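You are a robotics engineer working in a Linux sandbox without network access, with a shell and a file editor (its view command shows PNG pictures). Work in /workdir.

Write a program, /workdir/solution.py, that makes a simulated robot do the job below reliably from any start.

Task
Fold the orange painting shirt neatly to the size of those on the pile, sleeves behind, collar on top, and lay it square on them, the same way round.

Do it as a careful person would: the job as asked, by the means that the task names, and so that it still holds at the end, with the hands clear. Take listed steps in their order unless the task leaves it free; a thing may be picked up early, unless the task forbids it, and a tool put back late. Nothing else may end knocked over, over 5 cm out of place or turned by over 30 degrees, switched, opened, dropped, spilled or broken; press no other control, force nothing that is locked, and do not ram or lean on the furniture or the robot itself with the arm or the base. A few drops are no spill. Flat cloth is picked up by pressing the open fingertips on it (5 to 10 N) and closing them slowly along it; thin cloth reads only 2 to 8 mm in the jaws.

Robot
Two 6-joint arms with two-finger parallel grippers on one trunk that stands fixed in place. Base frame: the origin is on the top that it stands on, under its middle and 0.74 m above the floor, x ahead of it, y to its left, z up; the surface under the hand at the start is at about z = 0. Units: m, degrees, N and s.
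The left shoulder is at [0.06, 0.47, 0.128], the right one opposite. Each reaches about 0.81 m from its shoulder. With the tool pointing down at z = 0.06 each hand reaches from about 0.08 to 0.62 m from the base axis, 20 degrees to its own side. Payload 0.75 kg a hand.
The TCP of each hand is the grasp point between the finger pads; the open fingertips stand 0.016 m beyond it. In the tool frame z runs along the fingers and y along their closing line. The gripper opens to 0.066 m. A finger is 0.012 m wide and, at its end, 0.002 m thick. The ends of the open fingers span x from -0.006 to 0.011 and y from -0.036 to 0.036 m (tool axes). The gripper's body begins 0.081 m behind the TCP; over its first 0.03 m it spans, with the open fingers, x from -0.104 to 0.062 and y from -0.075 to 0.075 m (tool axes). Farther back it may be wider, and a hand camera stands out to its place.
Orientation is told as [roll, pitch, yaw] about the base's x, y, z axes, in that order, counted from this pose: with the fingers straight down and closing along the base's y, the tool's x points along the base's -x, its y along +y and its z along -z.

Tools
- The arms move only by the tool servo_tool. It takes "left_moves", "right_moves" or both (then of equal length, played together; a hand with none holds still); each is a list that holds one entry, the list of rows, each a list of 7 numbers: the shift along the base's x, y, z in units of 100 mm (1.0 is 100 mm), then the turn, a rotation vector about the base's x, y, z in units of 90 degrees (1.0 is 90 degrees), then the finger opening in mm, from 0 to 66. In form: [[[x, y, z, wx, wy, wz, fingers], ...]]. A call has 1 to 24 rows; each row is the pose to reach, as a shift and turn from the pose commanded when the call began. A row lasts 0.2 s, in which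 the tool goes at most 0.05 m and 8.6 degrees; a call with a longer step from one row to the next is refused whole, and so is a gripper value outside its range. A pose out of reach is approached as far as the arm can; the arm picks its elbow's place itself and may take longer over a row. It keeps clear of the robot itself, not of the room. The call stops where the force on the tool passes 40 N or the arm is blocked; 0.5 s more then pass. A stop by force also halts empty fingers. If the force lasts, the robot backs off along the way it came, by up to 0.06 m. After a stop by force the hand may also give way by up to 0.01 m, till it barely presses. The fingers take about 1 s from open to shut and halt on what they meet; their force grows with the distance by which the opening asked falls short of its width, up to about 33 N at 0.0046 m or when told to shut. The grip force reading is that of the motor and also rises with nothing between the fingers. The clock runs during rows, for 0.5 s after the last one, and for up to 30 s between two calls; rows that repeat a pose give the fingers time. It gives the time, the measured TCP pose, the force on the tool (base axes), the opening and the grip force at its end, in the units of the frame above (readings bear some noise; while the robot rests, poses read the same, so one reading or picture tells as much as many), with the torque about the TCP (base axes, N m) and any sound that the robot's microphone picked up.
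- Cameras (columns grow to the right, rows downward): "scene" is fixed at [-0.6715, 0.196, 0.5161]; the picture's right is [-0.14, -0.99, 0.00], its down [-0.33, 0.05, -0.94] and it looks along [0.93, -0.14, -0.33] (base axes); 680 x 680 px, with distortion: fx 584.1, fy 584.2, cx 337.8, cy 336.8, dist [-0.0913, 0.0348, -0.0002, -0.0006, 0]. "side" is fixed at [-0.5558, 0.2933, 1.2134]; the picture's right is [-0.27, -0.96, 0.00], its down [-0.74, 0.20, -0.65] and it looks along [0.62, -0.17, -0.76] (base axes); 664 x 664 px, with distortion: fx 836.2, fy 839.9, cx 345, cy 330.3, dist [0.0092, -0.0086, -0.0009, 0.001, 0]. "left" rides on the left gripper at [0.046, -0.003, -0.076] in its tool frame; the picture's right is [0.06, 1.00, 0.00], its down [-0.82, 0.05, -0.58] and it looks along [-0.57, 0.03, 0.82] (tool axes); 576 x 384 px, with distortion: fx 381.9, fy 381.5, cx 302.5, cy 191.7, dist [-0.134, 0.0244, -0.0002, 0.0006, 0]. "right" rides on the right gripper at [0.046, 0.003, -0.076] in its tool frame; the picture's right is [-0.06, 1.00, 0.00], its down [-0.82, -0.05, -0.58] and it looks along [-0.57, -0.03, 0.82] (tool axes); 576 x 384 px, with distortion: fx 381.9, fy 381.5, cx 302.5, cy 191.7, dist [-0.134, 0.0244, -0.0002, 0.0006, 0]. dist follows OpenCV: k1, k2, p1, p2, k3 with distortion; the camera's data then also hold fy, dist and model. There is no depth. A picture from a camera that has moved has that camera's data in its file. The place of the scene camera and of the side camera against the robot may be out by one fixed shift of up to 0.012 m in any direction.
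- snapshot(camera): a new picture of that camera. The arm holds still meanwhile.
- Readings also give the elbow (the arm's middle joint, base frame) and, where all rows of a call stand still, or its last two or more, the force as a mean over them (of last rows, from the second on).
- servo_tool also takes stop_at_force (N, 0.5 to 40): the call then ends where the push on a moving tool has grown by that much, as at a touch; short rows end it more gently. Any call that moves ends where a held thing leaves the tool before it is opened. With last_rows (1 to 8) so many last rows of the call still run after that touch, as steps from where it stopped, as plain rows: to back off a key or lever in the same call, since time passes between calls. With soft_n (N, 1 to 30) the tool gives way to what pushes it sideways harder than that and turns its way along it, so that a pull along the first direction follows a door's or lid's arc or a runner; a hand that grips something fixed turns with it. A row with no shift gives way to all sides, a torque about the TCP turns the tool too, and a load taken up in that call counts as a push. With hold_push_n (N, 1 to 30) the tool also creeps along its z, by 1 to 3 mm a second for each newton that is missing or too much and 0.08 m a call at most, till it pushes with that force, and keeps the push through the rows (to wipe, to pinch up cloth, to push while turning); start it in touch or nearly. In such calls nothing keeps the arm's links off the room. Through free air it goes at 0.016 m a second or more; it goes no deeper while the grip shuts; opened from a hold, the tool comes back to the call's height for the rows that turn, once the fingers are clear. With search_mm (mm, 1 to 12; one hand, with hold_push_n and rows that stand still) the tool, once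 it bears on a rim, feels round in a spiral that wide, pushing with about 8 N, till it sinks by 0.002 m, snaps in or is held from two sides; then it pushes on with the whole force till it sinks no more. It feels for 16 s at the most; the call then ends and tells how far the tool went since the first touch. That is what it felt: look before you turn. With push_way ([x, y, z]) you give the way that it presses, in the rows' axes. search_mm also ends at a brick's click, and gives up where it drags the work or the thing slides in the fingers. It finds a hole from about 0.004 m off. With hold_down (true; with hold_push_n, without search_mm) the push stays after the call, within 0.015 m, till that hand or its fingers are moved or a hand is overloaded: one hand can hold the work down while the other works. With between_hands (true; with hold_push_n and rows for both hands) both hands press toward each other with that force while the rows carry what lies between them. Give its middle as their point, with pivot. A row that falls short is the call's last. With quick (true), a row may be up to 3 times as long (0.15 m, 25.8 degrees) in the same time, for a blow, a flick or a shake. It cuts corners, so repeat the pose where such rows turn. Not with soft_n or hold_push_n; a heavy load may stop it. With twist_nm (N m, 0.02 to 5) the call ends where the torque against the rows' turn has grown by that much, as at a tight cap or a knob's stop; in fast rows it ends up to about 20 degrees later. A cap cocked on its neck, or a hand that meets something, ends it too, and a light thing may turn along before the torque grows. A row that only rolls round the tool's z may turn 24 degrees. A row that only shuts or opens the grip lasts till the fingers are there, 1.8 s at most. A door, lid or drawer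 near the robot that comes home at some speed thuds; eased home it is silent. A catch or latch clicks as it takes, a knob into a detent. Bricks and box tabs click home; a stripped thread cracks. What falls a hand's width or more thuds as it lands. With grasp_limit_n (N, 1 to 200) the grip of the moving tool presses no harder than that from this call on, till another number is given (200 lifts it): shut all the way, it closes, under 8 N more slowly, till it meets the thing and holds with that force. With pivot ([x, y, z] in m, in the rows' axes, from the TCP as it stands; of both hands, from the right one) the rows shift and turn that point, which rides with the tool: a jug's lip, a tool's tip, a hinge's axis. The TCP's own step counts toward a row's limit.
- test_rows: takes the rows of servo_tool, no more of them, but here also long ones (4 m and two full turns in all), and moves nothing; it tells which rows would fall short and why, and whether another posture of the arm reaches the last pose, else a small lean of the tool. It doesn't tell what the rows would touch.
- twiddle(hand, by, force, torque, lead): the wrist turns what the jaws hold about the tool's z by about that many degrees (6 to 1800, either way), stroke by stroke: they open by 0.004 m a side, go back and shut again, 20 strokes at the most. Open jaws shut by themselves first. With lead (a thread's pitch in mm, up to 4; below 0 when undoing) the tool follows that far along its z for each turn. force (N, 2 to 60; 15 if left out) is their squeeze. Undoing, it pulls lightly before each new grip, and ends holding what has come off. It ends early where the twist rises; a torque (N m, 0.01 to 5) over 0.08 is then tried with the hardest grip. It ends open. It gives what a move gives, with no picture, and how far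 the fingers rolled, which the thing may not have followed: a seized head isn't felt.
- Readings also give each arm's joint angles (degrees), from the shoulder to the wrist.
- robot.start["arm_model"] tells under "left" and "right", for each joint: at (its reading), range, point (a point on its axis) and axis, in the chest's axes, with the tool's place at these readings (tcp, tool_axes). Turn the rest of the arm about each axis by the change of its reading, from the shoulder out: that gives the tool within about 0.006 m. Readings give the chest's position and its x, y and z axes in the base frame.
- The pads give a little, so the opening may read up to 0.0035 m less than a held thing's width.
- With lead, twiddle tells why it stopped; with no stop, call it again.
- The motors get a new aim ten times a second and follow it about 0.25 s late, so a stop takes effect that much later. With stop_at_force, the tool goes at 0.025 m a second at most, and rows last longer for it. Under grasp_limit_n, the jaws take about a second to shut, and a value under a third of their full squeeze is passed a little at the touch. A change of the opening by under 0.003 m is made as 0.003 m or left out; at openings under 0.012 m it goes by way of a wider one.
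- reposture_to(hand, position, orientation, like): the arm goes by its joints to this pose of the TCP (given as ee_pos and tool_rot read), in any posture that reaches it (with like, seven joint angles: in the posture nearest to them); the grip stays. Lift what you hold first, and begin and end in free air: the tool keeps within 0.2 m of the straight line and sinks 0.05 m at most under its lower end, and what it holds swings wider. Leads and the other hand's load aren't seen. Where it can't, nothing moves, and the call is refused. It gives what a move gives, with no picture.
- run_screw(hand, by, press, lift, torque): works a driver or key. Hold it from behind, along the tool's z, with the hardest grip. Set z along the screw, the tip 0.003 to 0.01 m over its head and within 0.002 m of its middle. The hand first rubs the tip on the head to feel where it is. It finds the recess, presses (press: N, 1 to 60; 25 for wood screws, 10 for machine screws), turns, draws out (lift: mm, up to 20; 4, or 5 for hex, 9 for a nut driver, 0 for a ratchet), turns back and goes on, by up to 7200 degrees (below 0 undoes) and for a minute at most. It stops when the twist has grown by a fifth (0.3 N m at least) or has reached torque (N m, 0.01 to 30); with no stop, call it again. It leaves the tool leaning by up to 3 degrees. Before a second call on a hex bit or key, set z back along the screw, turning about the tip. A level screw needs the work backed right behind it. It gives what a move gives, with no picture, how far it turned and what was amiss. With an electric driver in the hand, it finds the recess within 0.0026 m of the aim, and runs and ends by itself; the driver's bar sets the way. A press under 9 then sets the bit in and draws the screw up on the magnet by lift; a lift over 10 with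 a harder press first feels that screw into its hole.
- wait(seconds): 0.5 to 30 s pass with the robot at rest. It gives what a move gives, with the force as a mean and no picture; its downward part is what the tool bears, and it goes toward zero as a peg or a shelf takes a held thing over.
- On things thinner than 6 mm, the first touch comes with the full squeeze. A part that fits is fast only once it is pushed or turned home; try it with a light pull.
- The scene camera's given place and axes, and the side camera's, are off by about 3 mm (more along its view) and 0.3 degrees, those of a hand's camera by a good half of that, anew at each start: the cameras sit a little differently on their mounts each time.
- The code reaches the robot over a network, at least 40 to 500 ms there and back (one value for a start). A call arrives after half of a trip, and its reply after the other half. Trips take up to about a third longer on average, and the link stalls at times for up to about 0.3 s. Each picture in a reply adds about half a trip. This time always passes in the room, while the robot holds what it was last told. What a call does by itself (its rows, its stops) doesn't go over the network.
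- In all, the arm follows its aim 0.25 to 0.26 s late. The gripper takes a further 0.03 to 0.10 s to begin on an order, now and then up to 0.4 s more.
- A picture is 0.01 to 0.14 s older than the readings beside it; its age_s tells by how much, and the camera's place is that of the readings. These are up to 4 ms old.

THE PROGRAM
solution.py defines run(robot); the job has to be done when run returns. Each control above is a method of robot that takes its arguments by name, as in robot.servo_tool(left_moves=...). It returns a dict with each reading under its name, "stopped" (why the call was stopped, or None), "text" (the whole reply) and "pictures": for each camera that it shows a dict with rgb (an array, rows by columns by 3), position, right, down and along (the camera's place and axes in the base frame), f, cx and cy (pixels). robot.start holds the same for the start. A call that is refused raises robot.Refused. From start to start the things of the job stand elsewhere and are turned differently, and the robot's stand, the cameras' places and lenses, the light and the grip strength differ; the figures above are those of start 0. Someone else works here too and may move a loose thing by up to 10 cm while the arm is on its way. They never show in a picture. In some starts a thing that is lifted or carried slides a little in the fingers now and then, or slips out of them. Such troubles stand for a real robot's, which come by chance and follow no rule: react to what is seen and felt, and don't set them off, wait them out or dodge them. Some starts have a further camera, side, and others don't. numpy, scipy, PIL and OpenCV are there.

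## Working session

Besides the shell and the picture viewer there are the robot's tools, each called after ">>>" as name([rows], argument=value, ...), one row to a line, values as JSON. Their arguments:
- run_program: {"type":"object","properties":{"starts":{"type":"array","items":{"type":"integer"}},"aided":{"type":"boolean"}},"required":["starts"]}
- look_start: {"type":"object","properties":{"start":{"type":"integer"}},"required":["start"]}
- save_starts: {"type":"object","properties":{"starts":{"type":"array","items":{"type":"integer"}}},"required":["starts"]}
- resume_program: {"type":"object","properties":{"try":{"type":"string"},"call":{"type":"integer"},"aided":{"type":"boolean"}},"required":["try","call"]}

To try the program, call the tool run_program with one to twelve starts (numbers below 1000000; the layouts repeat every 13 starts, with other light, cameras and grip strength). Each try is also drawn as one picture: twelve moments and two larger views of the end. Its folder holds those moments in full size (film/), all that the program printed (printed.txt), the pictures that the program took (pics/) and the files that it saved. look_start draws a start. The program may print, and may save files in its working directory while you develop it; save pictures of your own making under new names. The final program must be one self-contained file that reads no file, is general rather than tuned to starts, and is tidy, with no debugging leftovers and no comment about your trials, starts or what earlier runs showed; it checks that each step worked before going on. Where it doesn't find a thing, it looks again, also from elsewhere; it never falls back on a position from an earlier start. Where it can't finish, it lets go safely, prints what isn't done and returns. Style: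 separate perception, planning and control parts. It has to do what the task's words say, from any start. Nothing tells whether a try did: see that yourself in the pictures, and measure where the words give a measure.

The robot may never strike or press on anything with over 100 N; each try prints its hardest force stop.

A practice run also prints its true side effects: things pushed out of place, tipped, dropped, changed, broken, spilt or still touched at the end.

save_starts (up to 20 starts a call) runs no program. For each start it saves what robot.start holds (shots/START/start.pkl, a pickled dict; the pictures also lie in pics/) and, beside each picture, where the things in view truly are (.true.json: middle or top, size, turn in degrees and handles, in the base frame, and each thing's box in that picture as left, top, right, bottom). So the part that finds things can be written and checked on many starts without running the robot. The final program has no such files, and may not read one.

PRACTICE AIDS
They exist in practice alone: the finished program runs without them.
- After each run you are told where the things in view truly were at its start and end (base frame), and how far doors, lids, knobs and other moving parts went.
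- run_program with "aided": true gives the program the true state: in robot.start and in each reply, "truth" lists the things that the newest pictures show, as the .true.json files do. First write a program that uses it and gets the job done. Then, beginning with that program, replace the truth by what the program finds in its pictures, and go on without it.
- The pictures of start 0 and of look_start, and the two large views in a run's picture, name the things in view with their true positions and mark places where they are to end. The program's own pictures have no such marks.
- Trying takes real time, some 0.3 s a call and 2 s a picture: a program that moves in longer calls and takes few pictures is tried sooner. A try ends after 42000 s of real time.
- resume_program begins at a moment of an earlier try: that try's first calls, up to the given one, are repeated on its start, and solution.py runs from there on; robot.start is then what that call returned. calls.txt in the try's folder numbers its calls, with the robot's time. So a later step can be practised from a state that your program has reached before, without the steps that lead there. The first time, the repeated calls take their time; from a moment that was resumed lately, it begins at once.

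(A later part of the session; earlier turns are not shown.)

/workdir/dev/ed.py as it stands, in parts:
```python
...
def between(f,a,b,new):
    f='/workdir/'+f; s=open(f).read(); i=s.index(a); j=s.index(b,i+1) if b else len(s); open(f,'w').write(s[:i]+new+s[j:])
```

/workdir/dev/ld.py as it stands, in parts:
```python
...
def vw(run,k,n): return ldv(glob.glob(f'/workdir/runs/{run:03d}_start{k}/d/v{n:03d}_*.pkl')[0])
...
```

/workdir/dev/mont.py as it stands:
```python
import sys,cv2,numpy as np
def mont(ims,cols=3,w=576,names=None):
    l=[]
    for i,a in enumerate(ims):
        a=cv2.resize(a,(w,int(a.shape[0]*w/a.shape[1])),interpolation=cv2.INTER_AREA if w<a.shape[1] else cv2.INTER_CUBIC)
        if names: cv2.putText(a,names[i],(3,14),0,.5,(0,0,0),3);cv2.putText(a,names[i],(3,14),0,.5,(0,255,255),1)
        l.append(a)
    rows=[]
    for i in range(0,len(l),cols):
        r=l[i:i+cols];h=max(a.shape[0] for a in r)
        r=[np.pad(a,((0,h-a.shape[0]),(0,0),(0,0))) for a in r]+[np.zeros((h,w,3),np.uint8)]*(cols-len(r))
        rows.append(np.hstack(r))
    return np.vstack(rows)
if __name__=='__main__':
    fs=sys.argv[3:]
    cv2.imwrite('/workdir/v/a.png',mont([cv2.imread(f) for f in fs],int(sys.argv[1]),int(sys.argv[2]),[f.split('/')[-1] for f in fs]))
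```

```bash
cd /workdir && cat dev/hooks.py dev/x4.py dev/x2.py dev/build.sh dev/rs.sh dev/sum.sh dev/ed.py dev/py dev/t_reach.py
```

```text
# ---------------- dev hooks
import pickle, time, os, re, traceback
np.set_printoptions(precision=4, suppress=True, linewidth=220)
class Dev:
    calls=0; truth=None; state={}; f=None; t0=time.time()
def log(*a):
    if Dev.f is None: Dev.f=open('log.txt','a')
    print(*a,file=Dev.f,flush=True)
def shirt_truth():
    return next((t for t in Dev.truth or [] if 'painting' in t['name']),None)
def start_no(): return int(re.search(r'start(\d+)',os.getcwd()).group(1))
class Proxy:
    def __init__(s,r): s.r=r; s.start=r.start; s.Refused=r.Refused; Dev.truth=r.start.get('truth')
    def __getattr__(s,n):
        def f(**k):
            o=getattr(s.r,n)(**k); Dev.calls+=1
            if o.get('truth') and any('painting' in t['name'] for t in o['truth']): Dev.truth=o['truth']
            return o
        return f
def save_state(arms):
    d={k:v for k,v in arms.__dict__.items() if k not in('robot','room')}; d['room']=dict(arms.room.__dict__)
    pickle.dump((d,Dev.state),open(f'd/st{Dev.calls:03d}.pkl','wb'))
def load_arms(robot,path):
    d,Dev.state=pickle.load(open(path,'rb')); a=Arms.__new__(Arms); a.__dict__.update(d); a.room=Room(); a.room.__dict__.update(d['room']); a.robot=robot
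    Dev.calls=int(re.search(r'st(\d+)\.pkl',path).group(1)); return a
_send,_view=Arms.send,Arms.view
def send(self,tracks,openings,quick):
    try: _send(self,tracks,openings,quick)
    finally:
        o=self.reply
        x=[l for l in o['text'].split('\n') if not l.startswith(('left_','right_','clock','chest','left joints','right joints'))]
        for h in tracks:
            log(f"#{Dev.calls} t={o['clock']:.1f} r={time.time()-Dev.t0:.0f} {h[0]} n={len(tracks[h])}{'q' if quick else ''} tip",self.tip(h).round(3),'err',((self.tip(h,True)-self.tip(h))*1e3).round(1),'q',np.degrees(self.posture[h]).round().astype(int),'F',o[h+'_wrist_force'],'w',round(o[h+'_grip_width']*1e3,1),o[h+'_finger_force'],o['stopped'] or '',x or '')
        save_state(self)
def view(self,camera):
    v=_view(self,camera); d=dict(v.__dict__); d['rgb']=cv2.imencode('.png',v.rgb)[1]; d['truth']=Dev.truth
    pickle.dump(d,open(f'd/v{Dev.calls:03d}_{camera}.pkl','wb')); t=shirt_truth(); v.no=Dev.calls
    log(f'#{Dev.calls} view {camera}',*([t['own_corners'],t['neck'],t['lies_open'],t['top_z']] if t else []))
    if hasattr(self,'mount'): save_state(self)
    return v
Arms.send,Arms.view=send,view
def show(rgb,name,marks=(),polys=()):
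    a=cv2.resize(rgb,None,fx=2,fy=2,interpolation=cv2.INTER_LINEAR)
    for p in polys: cv2.polylines(a,[np.int32(to_cells(p)[:,::-1]*2+1)],True,(0,255,0),1)
    for m in marks: cv2.circle(a,tuple(np.int32(to_cells(m)[::-1]*2+1).tolist()),4,(0,255,255),-1)
    cv2.imwrite(f'm{Dev.calls:03d}_{name}.jpg',a[::-1,::-1,::-1])
def lie_polys(lie):
    m=lie.depth(MAP_XY)>0
    P=lie.place(around(PATTERN,.004))
    for f in lie.folds: P=np.where(f.beyond(P)[:,None]>0,f.mirror(P),P)
    return [P]
def draw(rgb,marks=(),polys=(),cloth=None,half=.33,z=2):
    a=cv2.resize(rgb,None,fx=z,fy=z,interpolation=cv2.INTER_LINEAR)
    for p in polys: cv2.polylines(a,[np.int32(to_cells(p)[:,::-1]*z+z/2)],True,(0,255,0),1)
    for m in marks: cv2.circle(a,tuple(np.int32(to_cells(m)[::-1]*z+z/2).tolist()),4,(0,255,255),-1)
    if cloth is not None:
        P=MAP_XY[cloth]; c=np.int32(to_cells((P.min(0)+P.max(0))/2)*z); n=int(half/CELL*z)
        a=np.pad(a,((n,n),(n,n),(0,0)))[c[0]:c[0]+2*n,c[1]:c[1]+2*n]
    return np.ascontiguousarray(a[::-1,::-1,::-1])
os.makedirs('d',exist_ok=True) if 'runs' in os.getcwd() else None

def VAR(name,options,salt=0):
    """balanced choice by start number"""
    import zlib
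    k=STARTS.index(start_no()) if start_no() in STARTS else start_no()%12
    p=np.random.default_rng(zlib.crc32(name.encode())+salt).permutation(12); v=options[p[k]%len(options)]; log('VAR',name,v); return v
STARTS=[]; LIMIT=5400
class TimeUp(Exception): pass
def note(sight,name,lie=None,marks=(),polys=()):
    cv2.imwrite(f'm{Dev.calls:03d}_{name}.jpg',draw(sight.rgb,marks,(lie_polys(lie) if lie else [])+list(polys),sight.cloth))
    if lie: log('LIE',name,'misfit',round(lie.misfit(sight)*1e3,1),'lack',round(lie.lack(sight).max()*1e3),lie.frame.origin,round(np.degrees(lie.frame.angle)),'strain',lie.strain.round(3),'folds',len(lie.folds),'print',sight.petals.sum())
_look,_act,_co,_settle,_lg=Job.look,Job.act,Arms.carry_out,Job.settle_in,Job.let_go
def look(self,*a,**k):
    s=_look(self,*a,**k); Dev.state.update(bench=self.bench,expected=self.expected); save_state(self.arms)
    pickle.dump(([v.no for v in s.views],s.height,pack_bench(self.bench)),open(f'd/look{Dev.calls:03d}.pkl','wb')); return s
def pack_bench(b): p=b.pile; return {**b.__dict__,'pile':(p.frame.origin,p.frame.angle,p.height,p.tail,p.width)}
def unpack_bench(d):
    b=Bench.__new__(Bench); b.__dict__.update(d); p=d['pile']; b.pile=Pile(Frame(*p[:2]),*p[2:]); return b
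def save_state(arms):
    d={k:v for k,v in arms.__dict__.items() if k not in('robot','room')}; d['room']=dict(arms.room.__dict__)
    st=dict(Dev.state)
    if 'bench' in st: st['bench']=pack_bench(st['bench'])
    pickle.dump((d,st),open(f'd/st{Dev.calls:03d}.pkl','wb'))
_mi=Move.__init__
def mi(self,*a,**k):
    self.name=[f.name for f in traceback.extract_stack() if f.name.startswith('plan_')][0][5:]; self.waypoints=a[2]
    try: _mi(self,*a,**k)
    except Trouble as e: log('noplan',self.name,e); raise
Move.__init__=mi
def co(self,move,*a):
    if time.time()-Dev.t0>LIMIT: raise TimeUp()
    log('MOVE',move.name,round(move.cost,2),move.count,'from',move.waypoints[0][:,:3].round(3).tolist(),'to',move.waypoints[-1][:,:3].round(3).tolist(),a)
    r=_co(self,move,*a); log('held',r); Dev.last=move; return r
Arms.carry_out=co
def settle(self):
    _settle(self); b=self.bench; p=b.pile
    log('BENCH',b.back,b.front,b.walls,b.folder,p.corners().mean(0),np.degrees(p.frame.angle),p.height,p.tail,p.width,{h:np.degrees(e[:6]).round(1) for h,e in self.arms.errors.items()})
def lg(self): log('LETGO',traceback.format_exc().split('\n')[-2]); _lg(self)
Job.look,Job.settle_in,Job.let_go=look,settle,lg
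_pc=posture_costs
def posture_costs(hand,stroke,room,other):
    c,q=_pc(hand,stroke,room,other); bad=np.nonzero(~np.isfinite(c).any((1,2)))[0]
    if len(bad): log('blocked',hand,type(other).__name__,bad,stroke.points[bad[0]].round(3))
    return c,q

_ch=Unfolding.choose
def ch(self,sight,lie):
    F=find_flanks(sight); t=shirt_truth()
    def err(f):
        if not t: return -1
        C=np.array(t['own_corners'])[:,:2]; return round(1e3*min(max(norm(f.hem-C[i]),norm(f.cuff-C[j])) for i,j in((0,3),(1,2))))
    log('STATE',self.stage,'misfit',round(lie.misfit(sight)*1e3,1),'lack',round(lie.lack(sight).max()*1e3),'print',sight.petals.sum(),'flanks',[(round(f.doubt*1e3),err(f)) for f in F[:3]])
    marks=[];name='none'
    try:
        r=_ch(self,sight,lie); marks=r[1].waypoints[0][:,:2]; name=r[1].name[:4]; return r
    finally:
        if 'runs' in os.getcwd(): note(sight,name+(f'{F[0].doubt*1e3:.0f}' if F else ''),None,marks,lie_polys(lie) if lie.misfit(sight)<.02 else [])
Unfolding.choose=ch
_pi=Arms.pinch
def pi(self,hands,*a):
    try: _pi(self,hands,*a)
    finally:
        o=self.reply
        for h in hands: log(f"#{Dev.calls} t={o['clock']:.1f} PINCH {h[0]}",self.tip(h,True).round(4),'aim',self.tip(h).round(4),'F',o[h+'_wrist_force'],'w',round(o[h+'_grip_width']*1e3,1),o[h+'_finger_force'],o['stopped'] or '')
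Arms.pinch=pi
def resumed(robot,run,n):
    job=Job.__new__(Job); job.arms=load_arms(Proxy(robot),f'/workdir/runs/{run:03d}_start{start_no()}/d/st{n:03d}.pkl')
    job.bench=unpack_bench(Dev.state['bench']); Dev.state['bench']=job.bench; job.expected=Dev.state['expected']; job.misses=0
    job.cameras={h:job.arms.view(h) for h in HANDS}; job.lookouts={h:Lookouts(v,Room()) for h,v in job.cameras.items()}
    return job
def closeup(v,c,ang,h,name):
    cv2.imwrite(f'm{Dev.calls:03d}_{name}.jpg',v.sample(at_height(Frame(c,ang).to_table(lattice([-.17,-.17],[.17,.17],.0006)),h))[::-1,::-1,::-1])
def oblique(job,c,h,name):
    arms=job.arms
    for hand in HANDS:
        P=at_height(c,h); places=P+.27*unit(at_height(heading(np.arange(24)*np.pi/12),.6))
        q,pl,_=camera_postures(job.cameras[hand],places,unit(P-places),arms.room)
        pair={hand:q,OTHER[hand]:PARKED}; ok=(gap_between_arms(pair['left'],pair['right'])>.05)&((arm_balls(hand,q)[...,2]-BALL_RADII).min(-1)>.095)
        if not ok.any(): continue
        q=q[ok]; arms.take_up({hand:q[np.argmin(np.abs(q[:,5])+np.abs(q[:,3]))]}); cv2.imwrite(f'm{Dev.calls+1:03d}_{name}.jpg',arms.view(hand).rgb[...,::-1])
LIMIT=1e9
RESUME={19:(9,127),16:(9,143),20:(9,132),22:(9,173),23:(9,195),14:(9,221)}
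def top_of(job,name,ob=True):
    pile=job.bench.pile; h=pile.height+.018; c=pile.corners().mean(0)
    v=job.view_of(at_height(MAP_XY[polygon_mask(pile.corners(.03))],h),{},[job.bench.stacker]); closeup(v,c,pile.frame.angle,h,name)
    ch=find_chest(v,h,c); log('TOP',ch and (pile.frame.to_local(ch.origin),np.degrees(wrap(ch.angle-pile.frame.angle)),measure_top(v,ch,h)))
    if ob: oblique(job,c,h,name+'_ob')
_pi2=Arms.pinch
def pi2(self,hands,push,tuck):
    _pi2(self,hands,push,tuck)
    for h in hands: cv2.imwrite(f'm{Dev.calls+1:03d}_pinch.jpg',self.view(h).rgb[...,::-1])
Arms.pinch=pi2
def iron(job,s0,s1,t0,t1,z,op=20):
    b=job.bench; p=b.pile; signs=np.sign(b.side*p.frame.ahead[0])*np.array([1,-1]); H=[b.folder,b.stacker]
    rows=trace([waypoint(at_height(p.frame.to_table(np.column_stack([[s]*2,signs*t])),p.height+zz),p.frame.angle,0.1) for s,t,zz in ((s0-.02,t0,.1),(s0,t0,z),(s0*.67+s1*.33,t0*.67+t1*.33,z),(s0*.33+s1*.67,t0*.33+t1*.67,z),(s1,t1,z),(s1,t1,z),(s1,t1,.1))])
    inward=unit((rows[:,::-1]-rows)[...,:2]); tr,_=plan_strokes({h:Stroke(h,rows[:,i],-9,.25*inward[:,i]) for i,h in enumerate(H)},job.arms.room)
    job.arms.take_up({h:t[0] for h,t in tr.items()},op)
    for h in H: job.arms.anchor(h)
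    job.arms.play({h:t[1:5] for h,t in tr.items()}); job.arms.play({h:t[5:] for h,t in tr.items()})
PACKET_LENGTH=.236; STACK_WIPE=.04; PACKET_BITE=.05; PACKET_BACK=.022; STACK_HELD=.05; STACK_SWEEP=.015; STACK_FLOOR=.022
def run(robot):
    job=resumed(robot,*RESUME[start_no()]); bench,room=job.bench,job.arms.room
    try:
        sight=job.look(.008); strip=Oblong(sight,bench.side*np.pi/2); log('STRIP',strip.frame.origin,np.degrees(strip.frame.angle),strip.length,strip.width)
        m=plan_half_fold(bench,room,strip); job.act(m); log('expected',strip.frame.to_local(m.outcome)[:2,0])
        sight=job.look(.012); packet=Oblong(sight,strip.frame.angle); closeup(sight.views[0],packet.frame.to_table([.115,0]),packet.frame.angle,.015,'packet')
        log('PACKET',strip.frame.to_local(packet.frame.to_table([[0,0],[packet.length,0]])),np.degrees(packet.frame.angle),packet.length,packet.width)
        job.act(plan_stacking(bench,room,packet))
        top_of(job,'piled')
    except Trouble: job.let_go()

STARTS=[13,14,15,16,18,19,20,21,22,23,24,25]; LIMIT=4800
def plan_half(bench,room,sight,lie,kind):
    mid=np.mean([lie.in_pattern(lie.place([.4,0])-f.beyond(lie.place([.4,0]))*f.ahead)[1] for f in lie.folds])
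    ang=lie.folds[0].angle+wrap(lie.folds[1].angle+np.pi-lie.folds[0].angle)/2+np.pi/2; ang=lie.frame.angle+wrap(ang-lie.frame.angle,np.pi)
    fold=Frame(lie.place([.206,0]),ang); log('mid',mid)
    s,op,g,yaw={'a36':(.412,.036,.018,ang+np.pi/2),'a60':(.395,.06,.03,ang+np.pi/2),'x40':(.41,.036,0,ang),'x38':(.385,.04,0,ang)}[kind]
    w=folding_path(lie.place([[s,mid]]),fold,g,yaw,np.array([.03]))
    for r in w[1:-1]: r[:,2]*=RISE
    return Move(room,[bench.folder],w,op,lie.place(box([-.03,-.1],[.22,.1])),op,-.0*fold.ahead)
def plan_transfer(bench,room,chest,tail,kind,floor):
    pile=bench.pile; L=tail+FLOWER_TO_COLLAR
    g,way,op,yaw={'fold':([[-tail+.022,0]],[-1,0],.054,np.pi/2),'foldx':([[-tail+.028,0]],[-1,0],.05,0),
      'fold2':([[-tail+.022,.06],[-tail+.022,-.06]],[-1,0],.054,np.pi/2),'collar2':([[.125,.062],[.125,-.062]],[1,0],.054,np.pi/2),
      'side':([[.065,.065]],[0,1],.06,0)}[kind]
    g=np.array(g,float); way=np.array(way,float); twist=wrap(pile.frame.angle-chest.angle); hands=[bench.stacker]
    if kind=='side' and bench.side*pile.frame.to_table(g)[0,1]>bench.side*pile.frame.to_table(g*[1,-1])[0,1]: g*=[1,-1]; way*=-1
    if len(g)==2:
        hands=[bench.folder,bench.stacker]; g=g[np.argsort(-bench.side*pile.frame.to_table(g)[:,1])]
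    ga=0 if kind=='foldx' else op/2
    body=box([-tail,-.09],[FLOWER_TO_COLLAR,.09]); e=g-way*ga*.5
    lay=laying_path(e,e@way-(body@way).min(),way,.04,pile.height+.008); lay=at_height(pile.frame.to_table(lay[...,:2]),lay[...,2])
    w=lift_and_lay(at_height(chest.to_table(g),floor),chest.angle+yaw,twist,lay,2 if len(g)==1 else .12)
    return Move(room,hands,w,op,pile.corners(),op)
def top_of(job,poly,h,name):
    used={}
    for i in range(2):
        v=job.view_of(at_height(MAP_XY[depth_inside(polygon_mask(hull(poly)))>-.02],h),used)
        c=find_chest(v,h,poly.mean(0)); m=Frame(poly.mean(0),0)
        cv2.imwrite(f'm{Dev.calls:03d}_{name}.jpg',v.sample(at_height(m.to_table(lattice([-.2,-.2],[.2,.2],.0008)),h))[::-1,::-1,::-1])
        if c: break
    size=c and measure_top(v,c,h); log('TOP',name,c and (c.origin,np.degrees(c.angle),job.bench.pile.frame.to_local(c.origin),np.degrees(wrap(c.angle-job.bench.pile.frame.angle))),size); job.arms.view('side')
    return c,size
def run(robot):
    global IRONING,RISE
    IRONING=VAR('iron',[0,.03]); RISE=VAR('rise',[1,.6])
    half=VAR('half',['a36','a60','x40','x38']); tr=VAR('tr',[('fold','foldx'),('foldx','fold'),('fold2','side'),('collar2','fold'),('side','fold'),('fold','side')])
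    job=Job(Proxy(robot)); job.settle_in(); bench,room=job.bench,job.arms.room
    for attempt in range(5):
        try:
            sight,lie=job.spread(); note(sight,'flat',lie)
            for sign in (-bench.side,bench.side):
                fold=side_fold(lie,sign,.182)
                if not job.act(plan_side_fold(bench,room,sight,lie,sign,fold)): raise Trouble('missed')
                sight=job.look(.008); lie=Lie(lie.frame,lie.folds+[fold],lie.strain).refined(sight).refined(sight); note(sight,'side',lie)
                log('halfwidths',[(-f.beyond(lie.place([[0,0],[.42,0]]))-FOLD_LOSS).round(3) for f in lie.folds])
            job.arms.view('side')
            m=plan_half(bench,room,sight,lie,half); job.act(m)
            c,size=top_of(job,m.outcome,.022,'packet')
            for kind,floor in zip(tr,(.008,bench.pile.height+.016)):
                if not c: break
                for kk in (kind,'fold','foldx','side'):
                    try: m=plan_transfer(bench,room,c,min(size[0],.08) if size else .05,kk,floor); break
                    except Trouble: pass
                log('TRANSFER',kk); job.act(m); c,size=top_of(job,m.outcome,.06,'piled')
            return
        except Trouble: job.let_go()
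        except TimeUp: return
#!/bin/bash
cd /workdir
if [ $# = 0 ]; then cat src/*.py > solution.py; else cat src/*.py dev/hooks.py "$@" > solution.py; fi
cat src/*.py dev/hooks.py > dev/lib.py
python3 -m py_compile solution.py && echo built; date
#!/bin/bash
cd /workdir; d=$(ls -d runs/* | tail -1); date; echo $d
grep "STRIP\|PACKET\|TOP\|PINCH\|expected\|^ \[\|MOVE\|LETGO" $d/log.txt | cut -c1-170
[ -z "$KEEP" ] && rm -f $(ls $d/m*pinch.jpg | head -2); b=$(basename $d); dev/py dev/seq.py $((10#${b%%_*})) 3 450 ${b##*start}
#!/bin/bash
for d in /workdir/runs/$(printf %03d $1)_start*; do echo ${d##*start}: $(grep -h "^VAR\|^MOVE\|noplan\|LETGO\|TRANSFER\|held False" $d/log.txt | awk '{print $1=="MOVE"? substr($2,1,4) : ($1=="noplan"? "!" substr($2,1,4) : ($1=="VAR"? $2"="$3$4 : ($1=="held"? "MISS" : "["substr($0,index($0,":")+1,70)"]")))}' | tr '\n' ' ' | cut -c1-${2:-420}); done
def sub(f,a,b):
    f='/workdir/'+f; s=open(f).read(); assert s.count(a)==1,(f,a,s.count(a)); open(f,'w').write(s.replace(a,b))
def between(f,a,b,new):
    f='/workdir/'+f; s=open(f).read(); i=s.index(a); j=s.index(b,i+1) if b else len(s); open(f,'w').write(s[:i]+new+s[j:])
#!/bin/bash
rm -f /workdir/v/a.png; PYTHONPATH=$PYTHONPATH:/workdir/dev exec python3 "$@"
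from ld import *
import lib,json,time
lib.log=lambda *a: os.environ.get('V') and print('   ',*a)
exec(os.environ.get('X',''),lib.__dict__)
def bench_of(k):
    T=[t for f in glob.glob(f'/workdir/shots/{k}/pics/*.true.json')+glob.glob(f'/workdir/shots/{k+13}/pics/*.true.json') for t in json.load(open(f))['things']]
    p=max([t for t in T if 'folded' in t['name']],key=lambda t:t['centre'][2]); a=np.radians(p['yaw']+90)
    front={1:.582,7:.594,2:.452,5:.401,6:.457,11:.448,12:.399}.get(k%13,.644); wall=p['centre'][1]<0
    return Bench(Pile(Frame(np.array(p['centre'][:2])-.0645*heading(a),a),.036,.042,.19),[(front-.69,not wall),(front,wall)])
def painted(b,mask):
    s=Sight(b,.004); s.rgb[:]=200; s.rgb[mask]=(190,95,55); s.quality[:]=1; s.trace_cloth(); return s
def ob(b,poly,a): return Oblong(painted(b,polygon_mask(poly)),a)
def desc(m):
    out=f'cost {m.cost:.2f} n {m.count}'
    for i,(h,t) in enumerate(m.tracks.items()):
        p,A=tool_pose(h,t); out+=f' | {h[0]}'
        for r,w in ((m.pinch,m.waypoints[0]),(m.release,m.waypoints[-1])):
            out+=f' r{norm((p[r]-SHOULDER[h])[:2]):.2f} tilt{np.degrees(np.arccos(-A[r,2,2])):.0f} tw{np.degrees(wrap(bearing(A[r,:2,1])-np.pi/2-w[i,3],np.pi)):.0f}'
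    return out
if __name__=='__main__':
  for k in map(int,sys.argv[1:] or range(13)):
    b=bench_of(k); room=Room(*b.walls)
    m=plan_spreading(b,room,np.array([[.35,.2*b.side],[.33,-.12*b.side]])); o=m.outcome
    f=Frame((o[0]+o[-1])/2,bearing(o[8]-(o[0]+o[-1])/2)); print(k,'lay',f.origin.round(2),np.degrees(f.angle).round())
    lie=Lie(f)
    for sign in (-b.side,b.side):
        fold=side_fold(lie,sign,.182)
        try: plan_side_fold(b,room,painted(b,lie.depth(MAP_XY)>0),lie,sign,fold)
        except Trouble as e: print('  side',e)
        lie=Lie(f,lie.folds+[fold])
    st=Oblong(painted(b,lie.depth(MAP_XY)>0),f.angle)
    try:
        m=plan_half_fold(b,room,st); tow=-f.to_local(m.outcome)[0,0]+.208; print(f'  half tow {tow:.2f}',desc(m))
        m=plan_stacking(b,room,ob(b,m.outcome+.004*np.array([1,0,0,1])[:,None]*f.ahead,f.angle)); print('  stack',desc(m))
    except Trouble as e: print('  ',e)
```

```bash
cd /workdir && cat > /tmp/e.py <<'EOF'
from ed import *
between('src/30_control.py','        shares = np.r_[np.zeros(7)','        self.opening.update','''        shutting = [[*(10 * share * tuck), 0, 0, 0, 0, 0] for share in ((0.25, 0.5, 0.75, 1, 1) if tuck.any() else (0,))]
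        moves = {f"{hand}_moves": [[[0, 0, 0, 0, 0, 0, self.opening[hand]]] * 8 + shutting] for hand in hands}
''')
EOF
dev/py /tmp/e.py && dev/build.sh dev/x4.py; cat dev/fake.py dev/fakeall.sh dev/ld.py dev/seq.py
```

```text
built
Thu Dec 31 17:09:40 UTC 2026
"""kinematic stand-in for the robot with painted pictures and scripted cloth, to catch crashes before a run"""
import sys,os,pickle,json,numpy as np,shutil,cv2,glob,time
from scipy.spatial.transform import Rotation as Ro
k=int(sys.argv[1]); st=pickle.load(open(f'/workdir/shots/{k}/start.pkl','rb')); T=[t for f in glob.glob(f'/workdir/shots/{k}/pics/*.true.json')+glob.glob(f'/workdir/shots/{k+13}/pics/*.true.json') for t in json.load(open(f))['things']]
d=f'/tmp/runs/fake_start{k}'; shutil.rmtree(d,ignore_errors=True); os.makedirs(d); os.chdir(d)
sys.path.insert(0,'/workdir'); import solution as S
from solution import Frame,box,heading,norm,at_height
p=max([t for t in T if 'folded' in t['name']],key=lambda t:t['centre'][2]); a=np.radians(p['yaw']+90); PILE=Frame(np.array(p['centre'][:2])-.0645*heading(a),a)
heap=np.array([t for t in T if 'painting' in t['name']][0]['centre'][:2]); side=-np.sign(p['centre'][1])
front={1:.6,7:.59,2:.455,5:.4,6:.47,11:.46,12:.4}.get(k%13,.645)
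def fill(im,P,c): cv2.fillPoly(im,[np.int32((S.to_cells(P)[:,::-1]*2+.5)*8)],c,cv2.LINE_AA,3)
OR=(190,95,55,255)
def flower(im,f,cut=-.056):
    fill(im,f.to_table(box([cut,-.06],[.056,.06])),(225,220,205,255)); t=np.arange(16)*np.pi/8
    fill(im,f.to_table(heading(t)*np.tile([.047,.027],8)[:,None]),(80,85,158,255)); fill(im,f.to_table(heading(t)*.011),(230,170,40,255))
base=np.full((980,1320,4),(195,195,185,255),np.uint8)
fill(base,box([front,-1],[1,1]),(150,143,140,255) if side>0 else (60,58,55,255)); fill(base,box([-1,-1],[front-.7,1]),(150,143,140,255) if side<0 else (60,58,55,255))
top=np.zeros_like(base); fill(top,PILE.to_table(box([-.04,-.089],[.173,.089])),OR); flower(top,PILE,-.04)
class W: last=None; im=None; frame=None; folds=[]; n=0; h=.036
def world():
    m=getattr(S.Dev,'last',None)
    if W.im is not None and m is W.last: return W.im
    W.last=m; W.im=im=base.copy()
    def paint(lie): im[cv2.resize((lie.depth(S.MAP_XY)>0).astype(np.uint8),None,fx=2,fy=2)>0]=OR
    if m is None: t=np.arange(9)*.7; fill(im,heap+heading(t+k)*np.array([.13,.09,.1,.08,.11,.09,.1,.11,.08])[:,None],OR)
    elif m.name=='drawing_out':
        o=m.outcome; f=Frame((o[1]+o[2])/2,S.bearing(o[1]-o[0])); fill(im,f.to_table([[.01,0],[-.15,.07],[-.38,.06],[-.46,0],[-.36,-.07],[-.15,-.07]]),OR)
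    elif m.name=='stretching':
        A,B=m.waypoints[-1][:,:2]; n=S.unit((A+B)/2-m.outcome.mean(0)); sg=np.sign(S.across(A-B)@n)
        n=sg*S.unit(S.across(A-B)); h,c=S.HEM_CORNER*[1,-sg],S.CUFF_TOP*[1,sg]; ang=S.bearing(A-B)-S.bearing(c-h); paint(S.Lie(Frame(Frame(B,ang).to_table(-h),ang),[Frame(A+.006*n,S.bearing(n))]))
    elif m.name=='spreading':
        o=m.outcome; W.frame=Frame((o[0]+o[-1])/2,S.bearing(o[8]-(o[0]+o[-1])/2)); W.folds=[]; paint(S.Lie(W.frame)); W.n+=1
        if W.n==1: flower(im,Frame(W.frame.to_table([.267,0]),W.frame.angle))
    elif m.name=='side_fold':
        sg=np.sign(W.frame.to_local(m.waypoints[0][0,:2])[1]); W.folds.append(S.side_fold(S.Lie(W.frame),sg,.182)); paint(S.Lie(W.frame,W.folds))
    elif m.name.startswith('half'):
        f=Frame(W.frame.to_table([.145,0]),W.frame.angle+np.pi); fill(im,f.to_table(box([-.055,-.09],[.165,.09])),OR); flower(im,f,-.055)
    else: W.h=.06
    return im
RAYS={}
def render(p):
    key=p['rgb'].shape
    if key not in RAYS:
        px=np.stack(np.meshgrid(np.arange(key[1]),np.arange(key[0])),-1).reshape(-1,1,2).astype(np.float32)
        u=cv2.undistortPoints(px,np.array([[p['f'],0,p['cx']],[0,p['fy'],p['cy']],[0,0,1]]),np.array(p['dist'],float)); RAYS[key]=at_height(u.reshape(*key[:2],2),1)
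    r=RAYS[key]@np.array([p['right'],p['down'],p['along']]); c=np.array(p['position']); w=world()
    def at(im,z): return cv2.remap(im,np.float32(S.to_cells(c+r*((z-c[2])/np.minimum(r[...,2:],-1e-3)))[...,::-1]*2+.5),None,cv2.INTER_LINEAR,borderMode=cv2.BORDER_REPLICATE)
    a,b=at(w,.002),at(top,W.h); return np.where(b[...,3:]>250,b[...,:3],a[...,:3])
class R:
    start=st; Refused=ValueError; t=0
    P={h:np.array(st[h+'_ee_pos']) for h in S.HANDS}; A={h:Ro.from_euler('xyz',st[h+'_tool_rot'],degrees=True).as_matrix()@S.TOOL_DOWN for h in S.HANDS}
    P0=dict(P);A0=dict(A);last={k:v for k,v in st.items() if k!='pictures'}; rng=np.random.default_rng(k)
    def servo_tool(s,**k):
        o=dict(s.last); o['stopped']=None; cut=None
        shut=[h for h in S.HANDS if h+'_moves' in k and k[h+'_moves'][0][0][6]==0 and o[h+'_grip_width']>0]
        if shut and s.rng.random()<float(os.environ.get('SLIP',0)): cut=1+s.rng.integers(sum(r[6]==0 for r in k[shut[0]+'_moves'][0]))
        for h in S.HANDS:
            if h+'_moves' in k:
                r=np.array(k[h+'_moves'][0]);n=len(r);assert n<=24 and np.isfinite(r).all() and 0<=r[:,6].min() and r[:,6].max()<=66
                z=np.vstack([np.zeros(7),r]); f=3 if k.get('quick') else 1; Q=Ro.from_rotvec(z[:,3:6]*np.pi/2)
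                assert norm(np.diff(z[:,:3],axis=0)).max()<=.5*f and (Q[1:]*Q[:-1].inv()).magnitude().max()<np.radians(8.6*f)
                r=r[:cut]; s.P[h]=s.P[h]+r[-1,:3]/10; s.A[h]=Ro.from_rotvec(r[-1,3:6]*np.pi/2).as_matrix()@s.A[h]
                q=S.joints_for(h,s.P[h],s.A[h])[0]
                o[h+'_ee_pos']=s.P[h];o[h+'_tool_rot']=Ro.from_matrix(s.A[h]@S.TOOL_DOWN).as_euler('xyz',degrees=True);o[h+'_grip_width']=max(r[-1,6]/1e3,.003)
        if cut: o['stopped']='slip'; o[shut[s.rng.integers(len(shut))]+'_grip_width']=0.
        s.t+=n*.2+.8;o['clock']=s.t;s.last=o;return o
    def reposture_to(s,**k): return s.last
    def snapshot(s,camera):
        p=dict(st['pictures'][camera]);s.t+=.2
        if camera in s.P:
            M=s.A[camera]@s.A0[camera].T;p['position']=s.P[camera]+M@(p['position']-s.P0[camera])
            for a in('right','down','along'):p[a]=M@p[a]
            p['rgb']=render(p)
        return {'pictures':{camera:p}}
S.LIMIT=int(os.environ.get('LIMIT',70))
S.sag=lambda hand,q: 0*q
t=time.time(); S.run(R()); print(k,'ok',round(time.time()-t))
#!/bin/bash
export OMP_NUM_THREADS=1 OPENBLAS_NUM_THREADS=1
cd /workdir; echo ${@:-0 1 2 3 4 5 6 7 8 9 10 11 12} | xargs -n1 -P2 python3 dev/fake.py 2>&1 | tail -40 | tr '\n' ';' | sed 's/; /\n /g'; echo
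import sys,glob,pickle,os
sys.path.insert(0,'/workdir/dev')
from lib import *
from mont import mont
def ldv(f):
    d=pickle.load(open(f,'rb')); v=View.__new__(View); v.__dict__.update(d); v.rgb=cv2.imdecode(d['rgb'],1); return v
def vw(run,k,n): return ldv(glob.glob(f'/workdir/runs/{run:03d}_start{k}/d/v{n:03d}_*.pkl')[0])
def patch(v,c,ang,w,h,z=.004,s=.001):
    """picture up = heading ang"""
    i,j=np.indices((int(h/s),int(w/s))); u=heading(ang)
    P=np.asarray(c)[:2]+((h/2-i*s)[...,None])*u+((w/2-j*s)[...,None])*across(u)
    return v.sample(at_height(P,z))[...,::-1].copy()
def grid(a,step=50):
    a=a.copy(); a[::step,::3]=(0,255,255); a[::3,::step]=(0,255,255); return a
def sight_of(run,k,n):
    nos,h,b=pickle.load(open(f'/workdir/runs/{run:03d}_start{k}/d/look{n:03d}.pkl','rb'))
    s=Sight(unpack_bench(b),h)
    for i in nos: s.add(vw(run,k,i))
    return s
def looks(run):
    import re
    return sorted((int(re.search(r'start(\d+)',f).group(1)),int(re.search(r'look(\d+)',f).group(1))) for f in glob.glob(f'/workdir/runs/{run:03d}_start*/d/look*.pkl'))
def cached(run):
    """(k,n,sight,truth) for all looks"""
    import zlib
    out=[]; os.makedirs('/tmp/c',exist_ok=True)
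    for k,n in looks(run):
        f=f'/tmp/c/{run}_{k}_{n}.z'
        if not os.path.exists(f):
            s=sight_of(run,k,n); t=next((t for t in s.views[-1].truth or [] if 'painting' in t['name']),None)
            open(f,'wb').write(zlib.compress(pickle.dumps((s.rgb,s.quality.astype(np.float16),s.height,pack_bench(s.bench),t)),1))
        rgb,q,h,b,t=pickle.loads(zlib.decompress(open(f,'rb').read()))
        s=Sight(unpack_bench(b),h); s.rgb=rgb; s.quality=q.astype(float); s.trace_cloth()
        yield k,n,s,t
import sys,glob,cv2,numpy as np
sys.path.insert(0,'/workdir/dev')
from mont import mont
run=int(sys.argv[1]); cols=int(sys.argv[2]); w=int(sys.argv[3]); out=[]
for k in sys.argv[4:]:
    fs=sorted(glob.glob(f'/workdir/runs/{run:03d}_start{k}/m*.jpg'))
    if fs: out.append(mont([cv2.imread(f) for f in fs],cols,w,[k+':'+f.split('/')[-1][1:-4] for f in fs]))
cv2.imwrite('/workdir/v/a.png',np.vstack(out))
```

>>> resume_program(try="009_start19", call=128, aided=true)

```text
start 19: the program ran to its end; ended at 328 s after 34 calls; force stops 0; side effects: none; picture: runs/015_start19/film.png
truly, at the start (base frame, m): orange painting shirt middle [0.215, -0.261, 0.028], its own corners (two of the hem, then the upper outer ends) [[0.28, -0.268, 0.002], [0.238, -0.187, 0.002], [0.204, -0.165, 0.001], [0.272, -0.335, 0.001]], the middle of its top edge [0.113, -0.256, 0.002], 20% lying open; folded orange shirt middle [0.219, 0.263, 0.031], turned 93.0 degrees; orange paint pot middle [0.349, 0.74, 0.024], turned -90.0 degrees; folded orange shirt middle [0.208, 0.257, 0.01], turned 90.0 degrees; black paint pot middle [0.275, 0.74, 0.024], turned -90.0 degrees; blue paint pot middle [0.201, 0.74, 0.024], turned -90.0 degrees; purple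 paint pot middle [0.386, 0.81, 0.024], turned -90.0 degrees; teal paint pot middle [0.312, 0.81, 0.024], turned -90.0 degrees; yellow paint pot middle [0.238, 0.81, 0.024], turned -90.0 degrees; green paint pot middle [0.127, 0.74, 0.024], turned -90.0 degrees; red paint pot middle [0.164, 0.81, 0.024], turned -90.0 degrees
truly, at the end (base frame, m): orange painting shirt middle [0.228, 0.259, 0.058], its own corners (two of the hem, then the upper outer ends) [[0.152, 0.211, 0.055], [0.122, 0.301, 0.058], [0.224, 0.234, 0.052], [0.225, 0.283, 0.046]], the middle of its top edge [0.138, 0.247, 0.05], 26% lying open; folded orange shirt middle [0.219, 0.263, 0.031], turned 93.0 degrees; folded orange shirt middle [0.208, 0.257, 0.01], turned 90.0 degrees
```

```bash
cd /workdir && dev/rs.sh
```

```text
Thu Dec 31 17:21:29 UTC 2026
runs/015_start19
STRIP [0.2123 0.1142] -90.33813198981053 0.43050000000000066 0.19178886435645193
MOVE half_fold 0.17 25 from [[0.28, 0.099, 0.0], [0.144, 0.103, 0.0]] to [[0.279, -0.059, 0.022], [0.143, -0.061, 0.022]] (7,)
#138 t=280.6 PINCH l [0.2794 0.0945 0.0057] aim [0.2801 0.0988 0.004 ] F [2.0, -2.2, 8.1] w 3.8 5.0 
#138 t=280.6 PINCH r [0.1472 0.1052 0.0082] aim [0.1443 0.1026 0.004 ] F [0.3, 5.4, 10.2] w 3.2 12.4 
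expected [-0.0095  0.2305]
PACKET [[-0.0066 -0.013 ]
 [ 0.2251 -0.0026]] -87.75367486174495 0.23200000000000048 0.19927423384180706
MOVE stacking 0.29 32 from [[0.133, -0.075, 0.004], [0.281, -0.071, 0.004]] to [[0.173, 0.185, 0.071], [0.165, 0.332, 0.071]] (7,)
#151 t=304.9 PINCH r [ 0.1323 -0.0526  0.0077] aim [ 0.1333 -0.0748  0.008 ] F [0.3, -4.6, 9.5] w 5.8 11.4 
#151 t=304.9 PINCH l [ 0.2797 -0.0524  0.0089] aim [ 0.2805 -0.0711  0.008 ] F [2.5, -8.5, 8.5] w 7.0 19.5 
TOP (array([0.004 , 0.0016]), np.float64(3.5097598638954173), (np.float64(0.049999999999999926), np.float64(0.194)))
```

View /workdir/v/a.png

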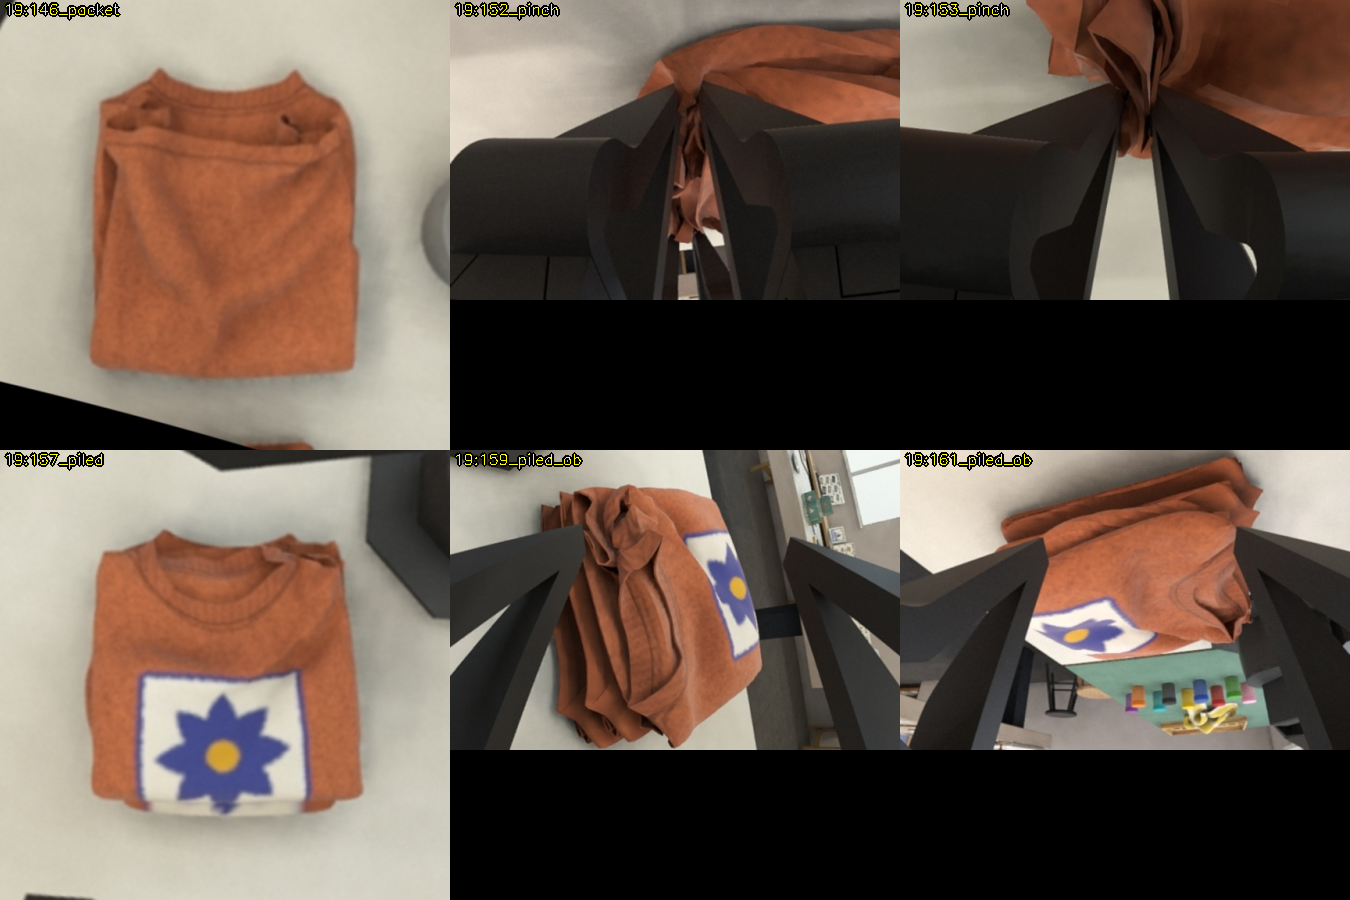

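```bash
cd /workdir && tail -32 runs/015_start19/log.txt | cut -c1-230; cat > /tmp/t.py <<'EOF'
from ld import *
v=vw(15,19,157)
for t in v.truth: print(t)
EOF
dev/py /tmp/t.py
```

```text
held True
expected [-0.0095  0.2305]
#143 t=292.1 r=281 l n=9q tip [0.247 0.264 0.455] err [ 1.9 -1.   0.6] q [ 21 -11  59  40 118 121] F [3.3, -1.1, 2.7] w 65.9 0.0  
#143 t=292.1 r=281 r n=9q tip [ 0.207 -0.404  0.343] err [2.  0.5 0.6] q [ 25 -42 100   0 105 -96] F [0.1, 0.6, -3.0] w 65.9 0.1  
#144 view left [[0.156, -0.071, 0.021], [0.258, -0.078, 0.019], [0.191, -0.016, 0.017], [0.235, -0.018, 0.02]] [0.203, -0.099, 0.003] 0.29 0.044
#145 t=294.3 r=285 l n=5q tip [0.23  0.026 0.465] err [-0.9 -1.4  1.8] q [ 51  11  40  42  90 144] F [-2.1, 2.7, -3.9] w 65.9 0.0  
#146 view left [[0.156, -0.071, 0.021], [0.258, -0.078, 0.019], [0.191, -0.016, 0.017], [0.235, -0.018, 0.02]] [0.203, -0.099, 0.003] 0.29 0.044
PACKET [[-0.0066 -0.013 ]
 [ 0.2251 -0.0026]] -87.75367486174495 0.23200000000000048 0.19927423384180706
MOVE stacking 0.29 32 from [[0.133, -0.075, 0.004], [0.281, -0.071, 0.004]] to [[0.173, 0.185, 0.071], [0.165, 0.332, 0.071]] (7,)
#147 t=298.8 r=292 l n=14q tip [ 0.281 -0.071  0.079] err [-5.8 -3.3  6.6] q [ 72  56  26 -12  97  62] F [-2.2, 8.4, -0.2] w 49.9 0.1  
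#147 t=298.8 r=292 r n=14q tip [ 0.133 -0.075  0.079] err [1.3 1.  2.9] q [ 93   9 109 -31  61 107] F [0.2, 0.3, 1.6] w 49.9 0.0  
#150 t=301.7 r=303 r n=2 tip [ 0.133 -0.075  0.008] err [-2.2  0.1  0.7] q [ 93  16 114 -34  50 113] F [-0.7, 0.2, 2.3] w 49.9 0.0  
#150 t=301.7 r=303 l n=2 tip [ 0.281 -0.071  0.008] err [-0.  -0.6  4.9] q [69 64 23 -5 96 64] F [-3.5, 5.7, -0.4] w 49.9 0.1  
#151 t=304.9 PINCH r [ 0.1323 -0.0526  0.0077] aim [ 0.1333 -0.0748  0.008 ] F [0.3, -4.6, 9.5] w 5.8 11.4 
#151 t=304.9 PINCH l [ 0.2797 -0.0524  0.0089] aim [ 0.2805 -0.0711  0.008 ] F [2.5, -8.5, 8.5] w 7.0 19.5 
#152 view right [[0.155, -0.057, 0.023], [0.257, -0.058, 0.027], [0.191, -0.015, 0.018], [0.234, -0.016, 0.021]] [0.2, -0.07, 0.025] 0.25 0.038
#153 view left [[0.155, -0.057, 0.023], [0.257, -0.058, 0.027], [0.191, -0.015, 0.018], [0.234, -0.016, 0.021]] [0.2, -0.07, 0.025] 0.25 0.038
#154 t=309.7 r=422 r n=20 tip [0.319 0.135 0.275] err [-1.8 -3.5  2.5] q [ 64  33  42  10  58 -13] F [-3.9, -5.3, -4.3] w 4.2 28.1  
#154 t=309.7 r=422 l n=20 tip [0.36  0.274 0.275] err [ 0.  -1.5 -5.2] q [ 28   4  74   8 107 105] F [4.2, -2.9, 1.8] w 6.1 17.5  
#155 t=319.1 r=563 r n=20 tip [0.134 0.182 0.146] err [-2.9 -2.4 -5.9] q [ 81  43  43  10  64 -15] F [1.6, 5.0, 0.3] w 24.3 0.1  
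#155 t=319.1 r=563 l n=20 tip [0.125 0.329 0.146] err [-1.6  1.2 -3.8] q [ 62 -31 132   2  89 155] F [0.1, -0.4, -2.0] w 24.3 0.0  
held True
#156 t=322.2 r=571 l n=11q tip [0.247 0.264 0.455] err [-1.2 -1.6 -3.1] q [ 21 -11  59  40 118 121] F [-2.5, 0.2, -5.2] w 65.6 0.0  
#156 t=322.2 r=571 r n=11q tip [ 0.205 -0.403  0.341] err [-0.1 -4.  -2.2] q [ 25 -42 100   0 105 -15] F [0.8, 1.9, 2.3] w 65.9 0.2  
#157 view left [[0.152, 0.211, 0.055], [0.122, 0.301, 0.058], [0.224, 0.234, 0.052], [0.225, 0.283, 0.046]] [0.138, 0.247, 0.05] 0.26 0.09
TOP (array([0.004 , 0.0016]), np.float64(3.5097598638954173), (np.float64(0.049999999999999926), np.float64(0.194)))
#158 t=325.3 r=577 l n=11q tip [0.083 0.278 0.142] err [-0.7 -0.4 -3.2] q [114  11 119 -30 114  36] F [-0.8, -0.2, 1.5] w 65.6 0.0  
#159 view left [[0.152, 0.211, 0.055], [0.122, 0.301, 0.058], [0.224, 0.234, 0.052], [0.225, 0.283, 0.046]] [0.138, 0.247, 0.05] 0.26 0.09
#160 t=328.1 r=582 l n=10q tip [0.204 0.401 0.341] err [-1.8 -1.7 -2.1] q [ 25 -42 100   0 105  36] F [-0.1, 0.7, -1.4] w 65.6 0.0  
#160 t=328.1 r=582 r n=10q tip [0.187 0.113 0.124] err [-1.9 -0.9  1.7] q [78 33 62  0 62  1] F [-1.6, -5.0, 0.0] w 65.9 0.0  
#161 view right [[0.152, 0.211, 0.055], [0.122, 0.301, 0.058], [0.224, 0.234, 0.052], [0.225, 0.283, 0.046]] [0.138, 0.247, 0.05] 0.26 0.09
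{'name': 'orange painting shirt', 'centre': [0.228, 0.259, 0.058], 'corners': [[0.317, 0.173, 0.057], [0.305, 0.369, 0.047], [0.115, 0.335, 0.052], [0.14, 0.167, 0.071]], 'top_z': 0.09, 'own_corners': [[0.152, 0.211, 0.055], [0.122, 0.301, 0.058], [0.224, 0.234, 0.052], [0.225, 0.283, 0.046]], 'lies_open': 0.26, 'neck': [0.138, 0.247, 0.05]}
{'name': 'folded orange shirt', 'centre': [0.219, 0.263, 0.031], 'size': [0.189, 0.229, 0.021], 'yaw': 93.0, 'tilt': 0, 'foot_top_z': [0.021, 0.042]}
```

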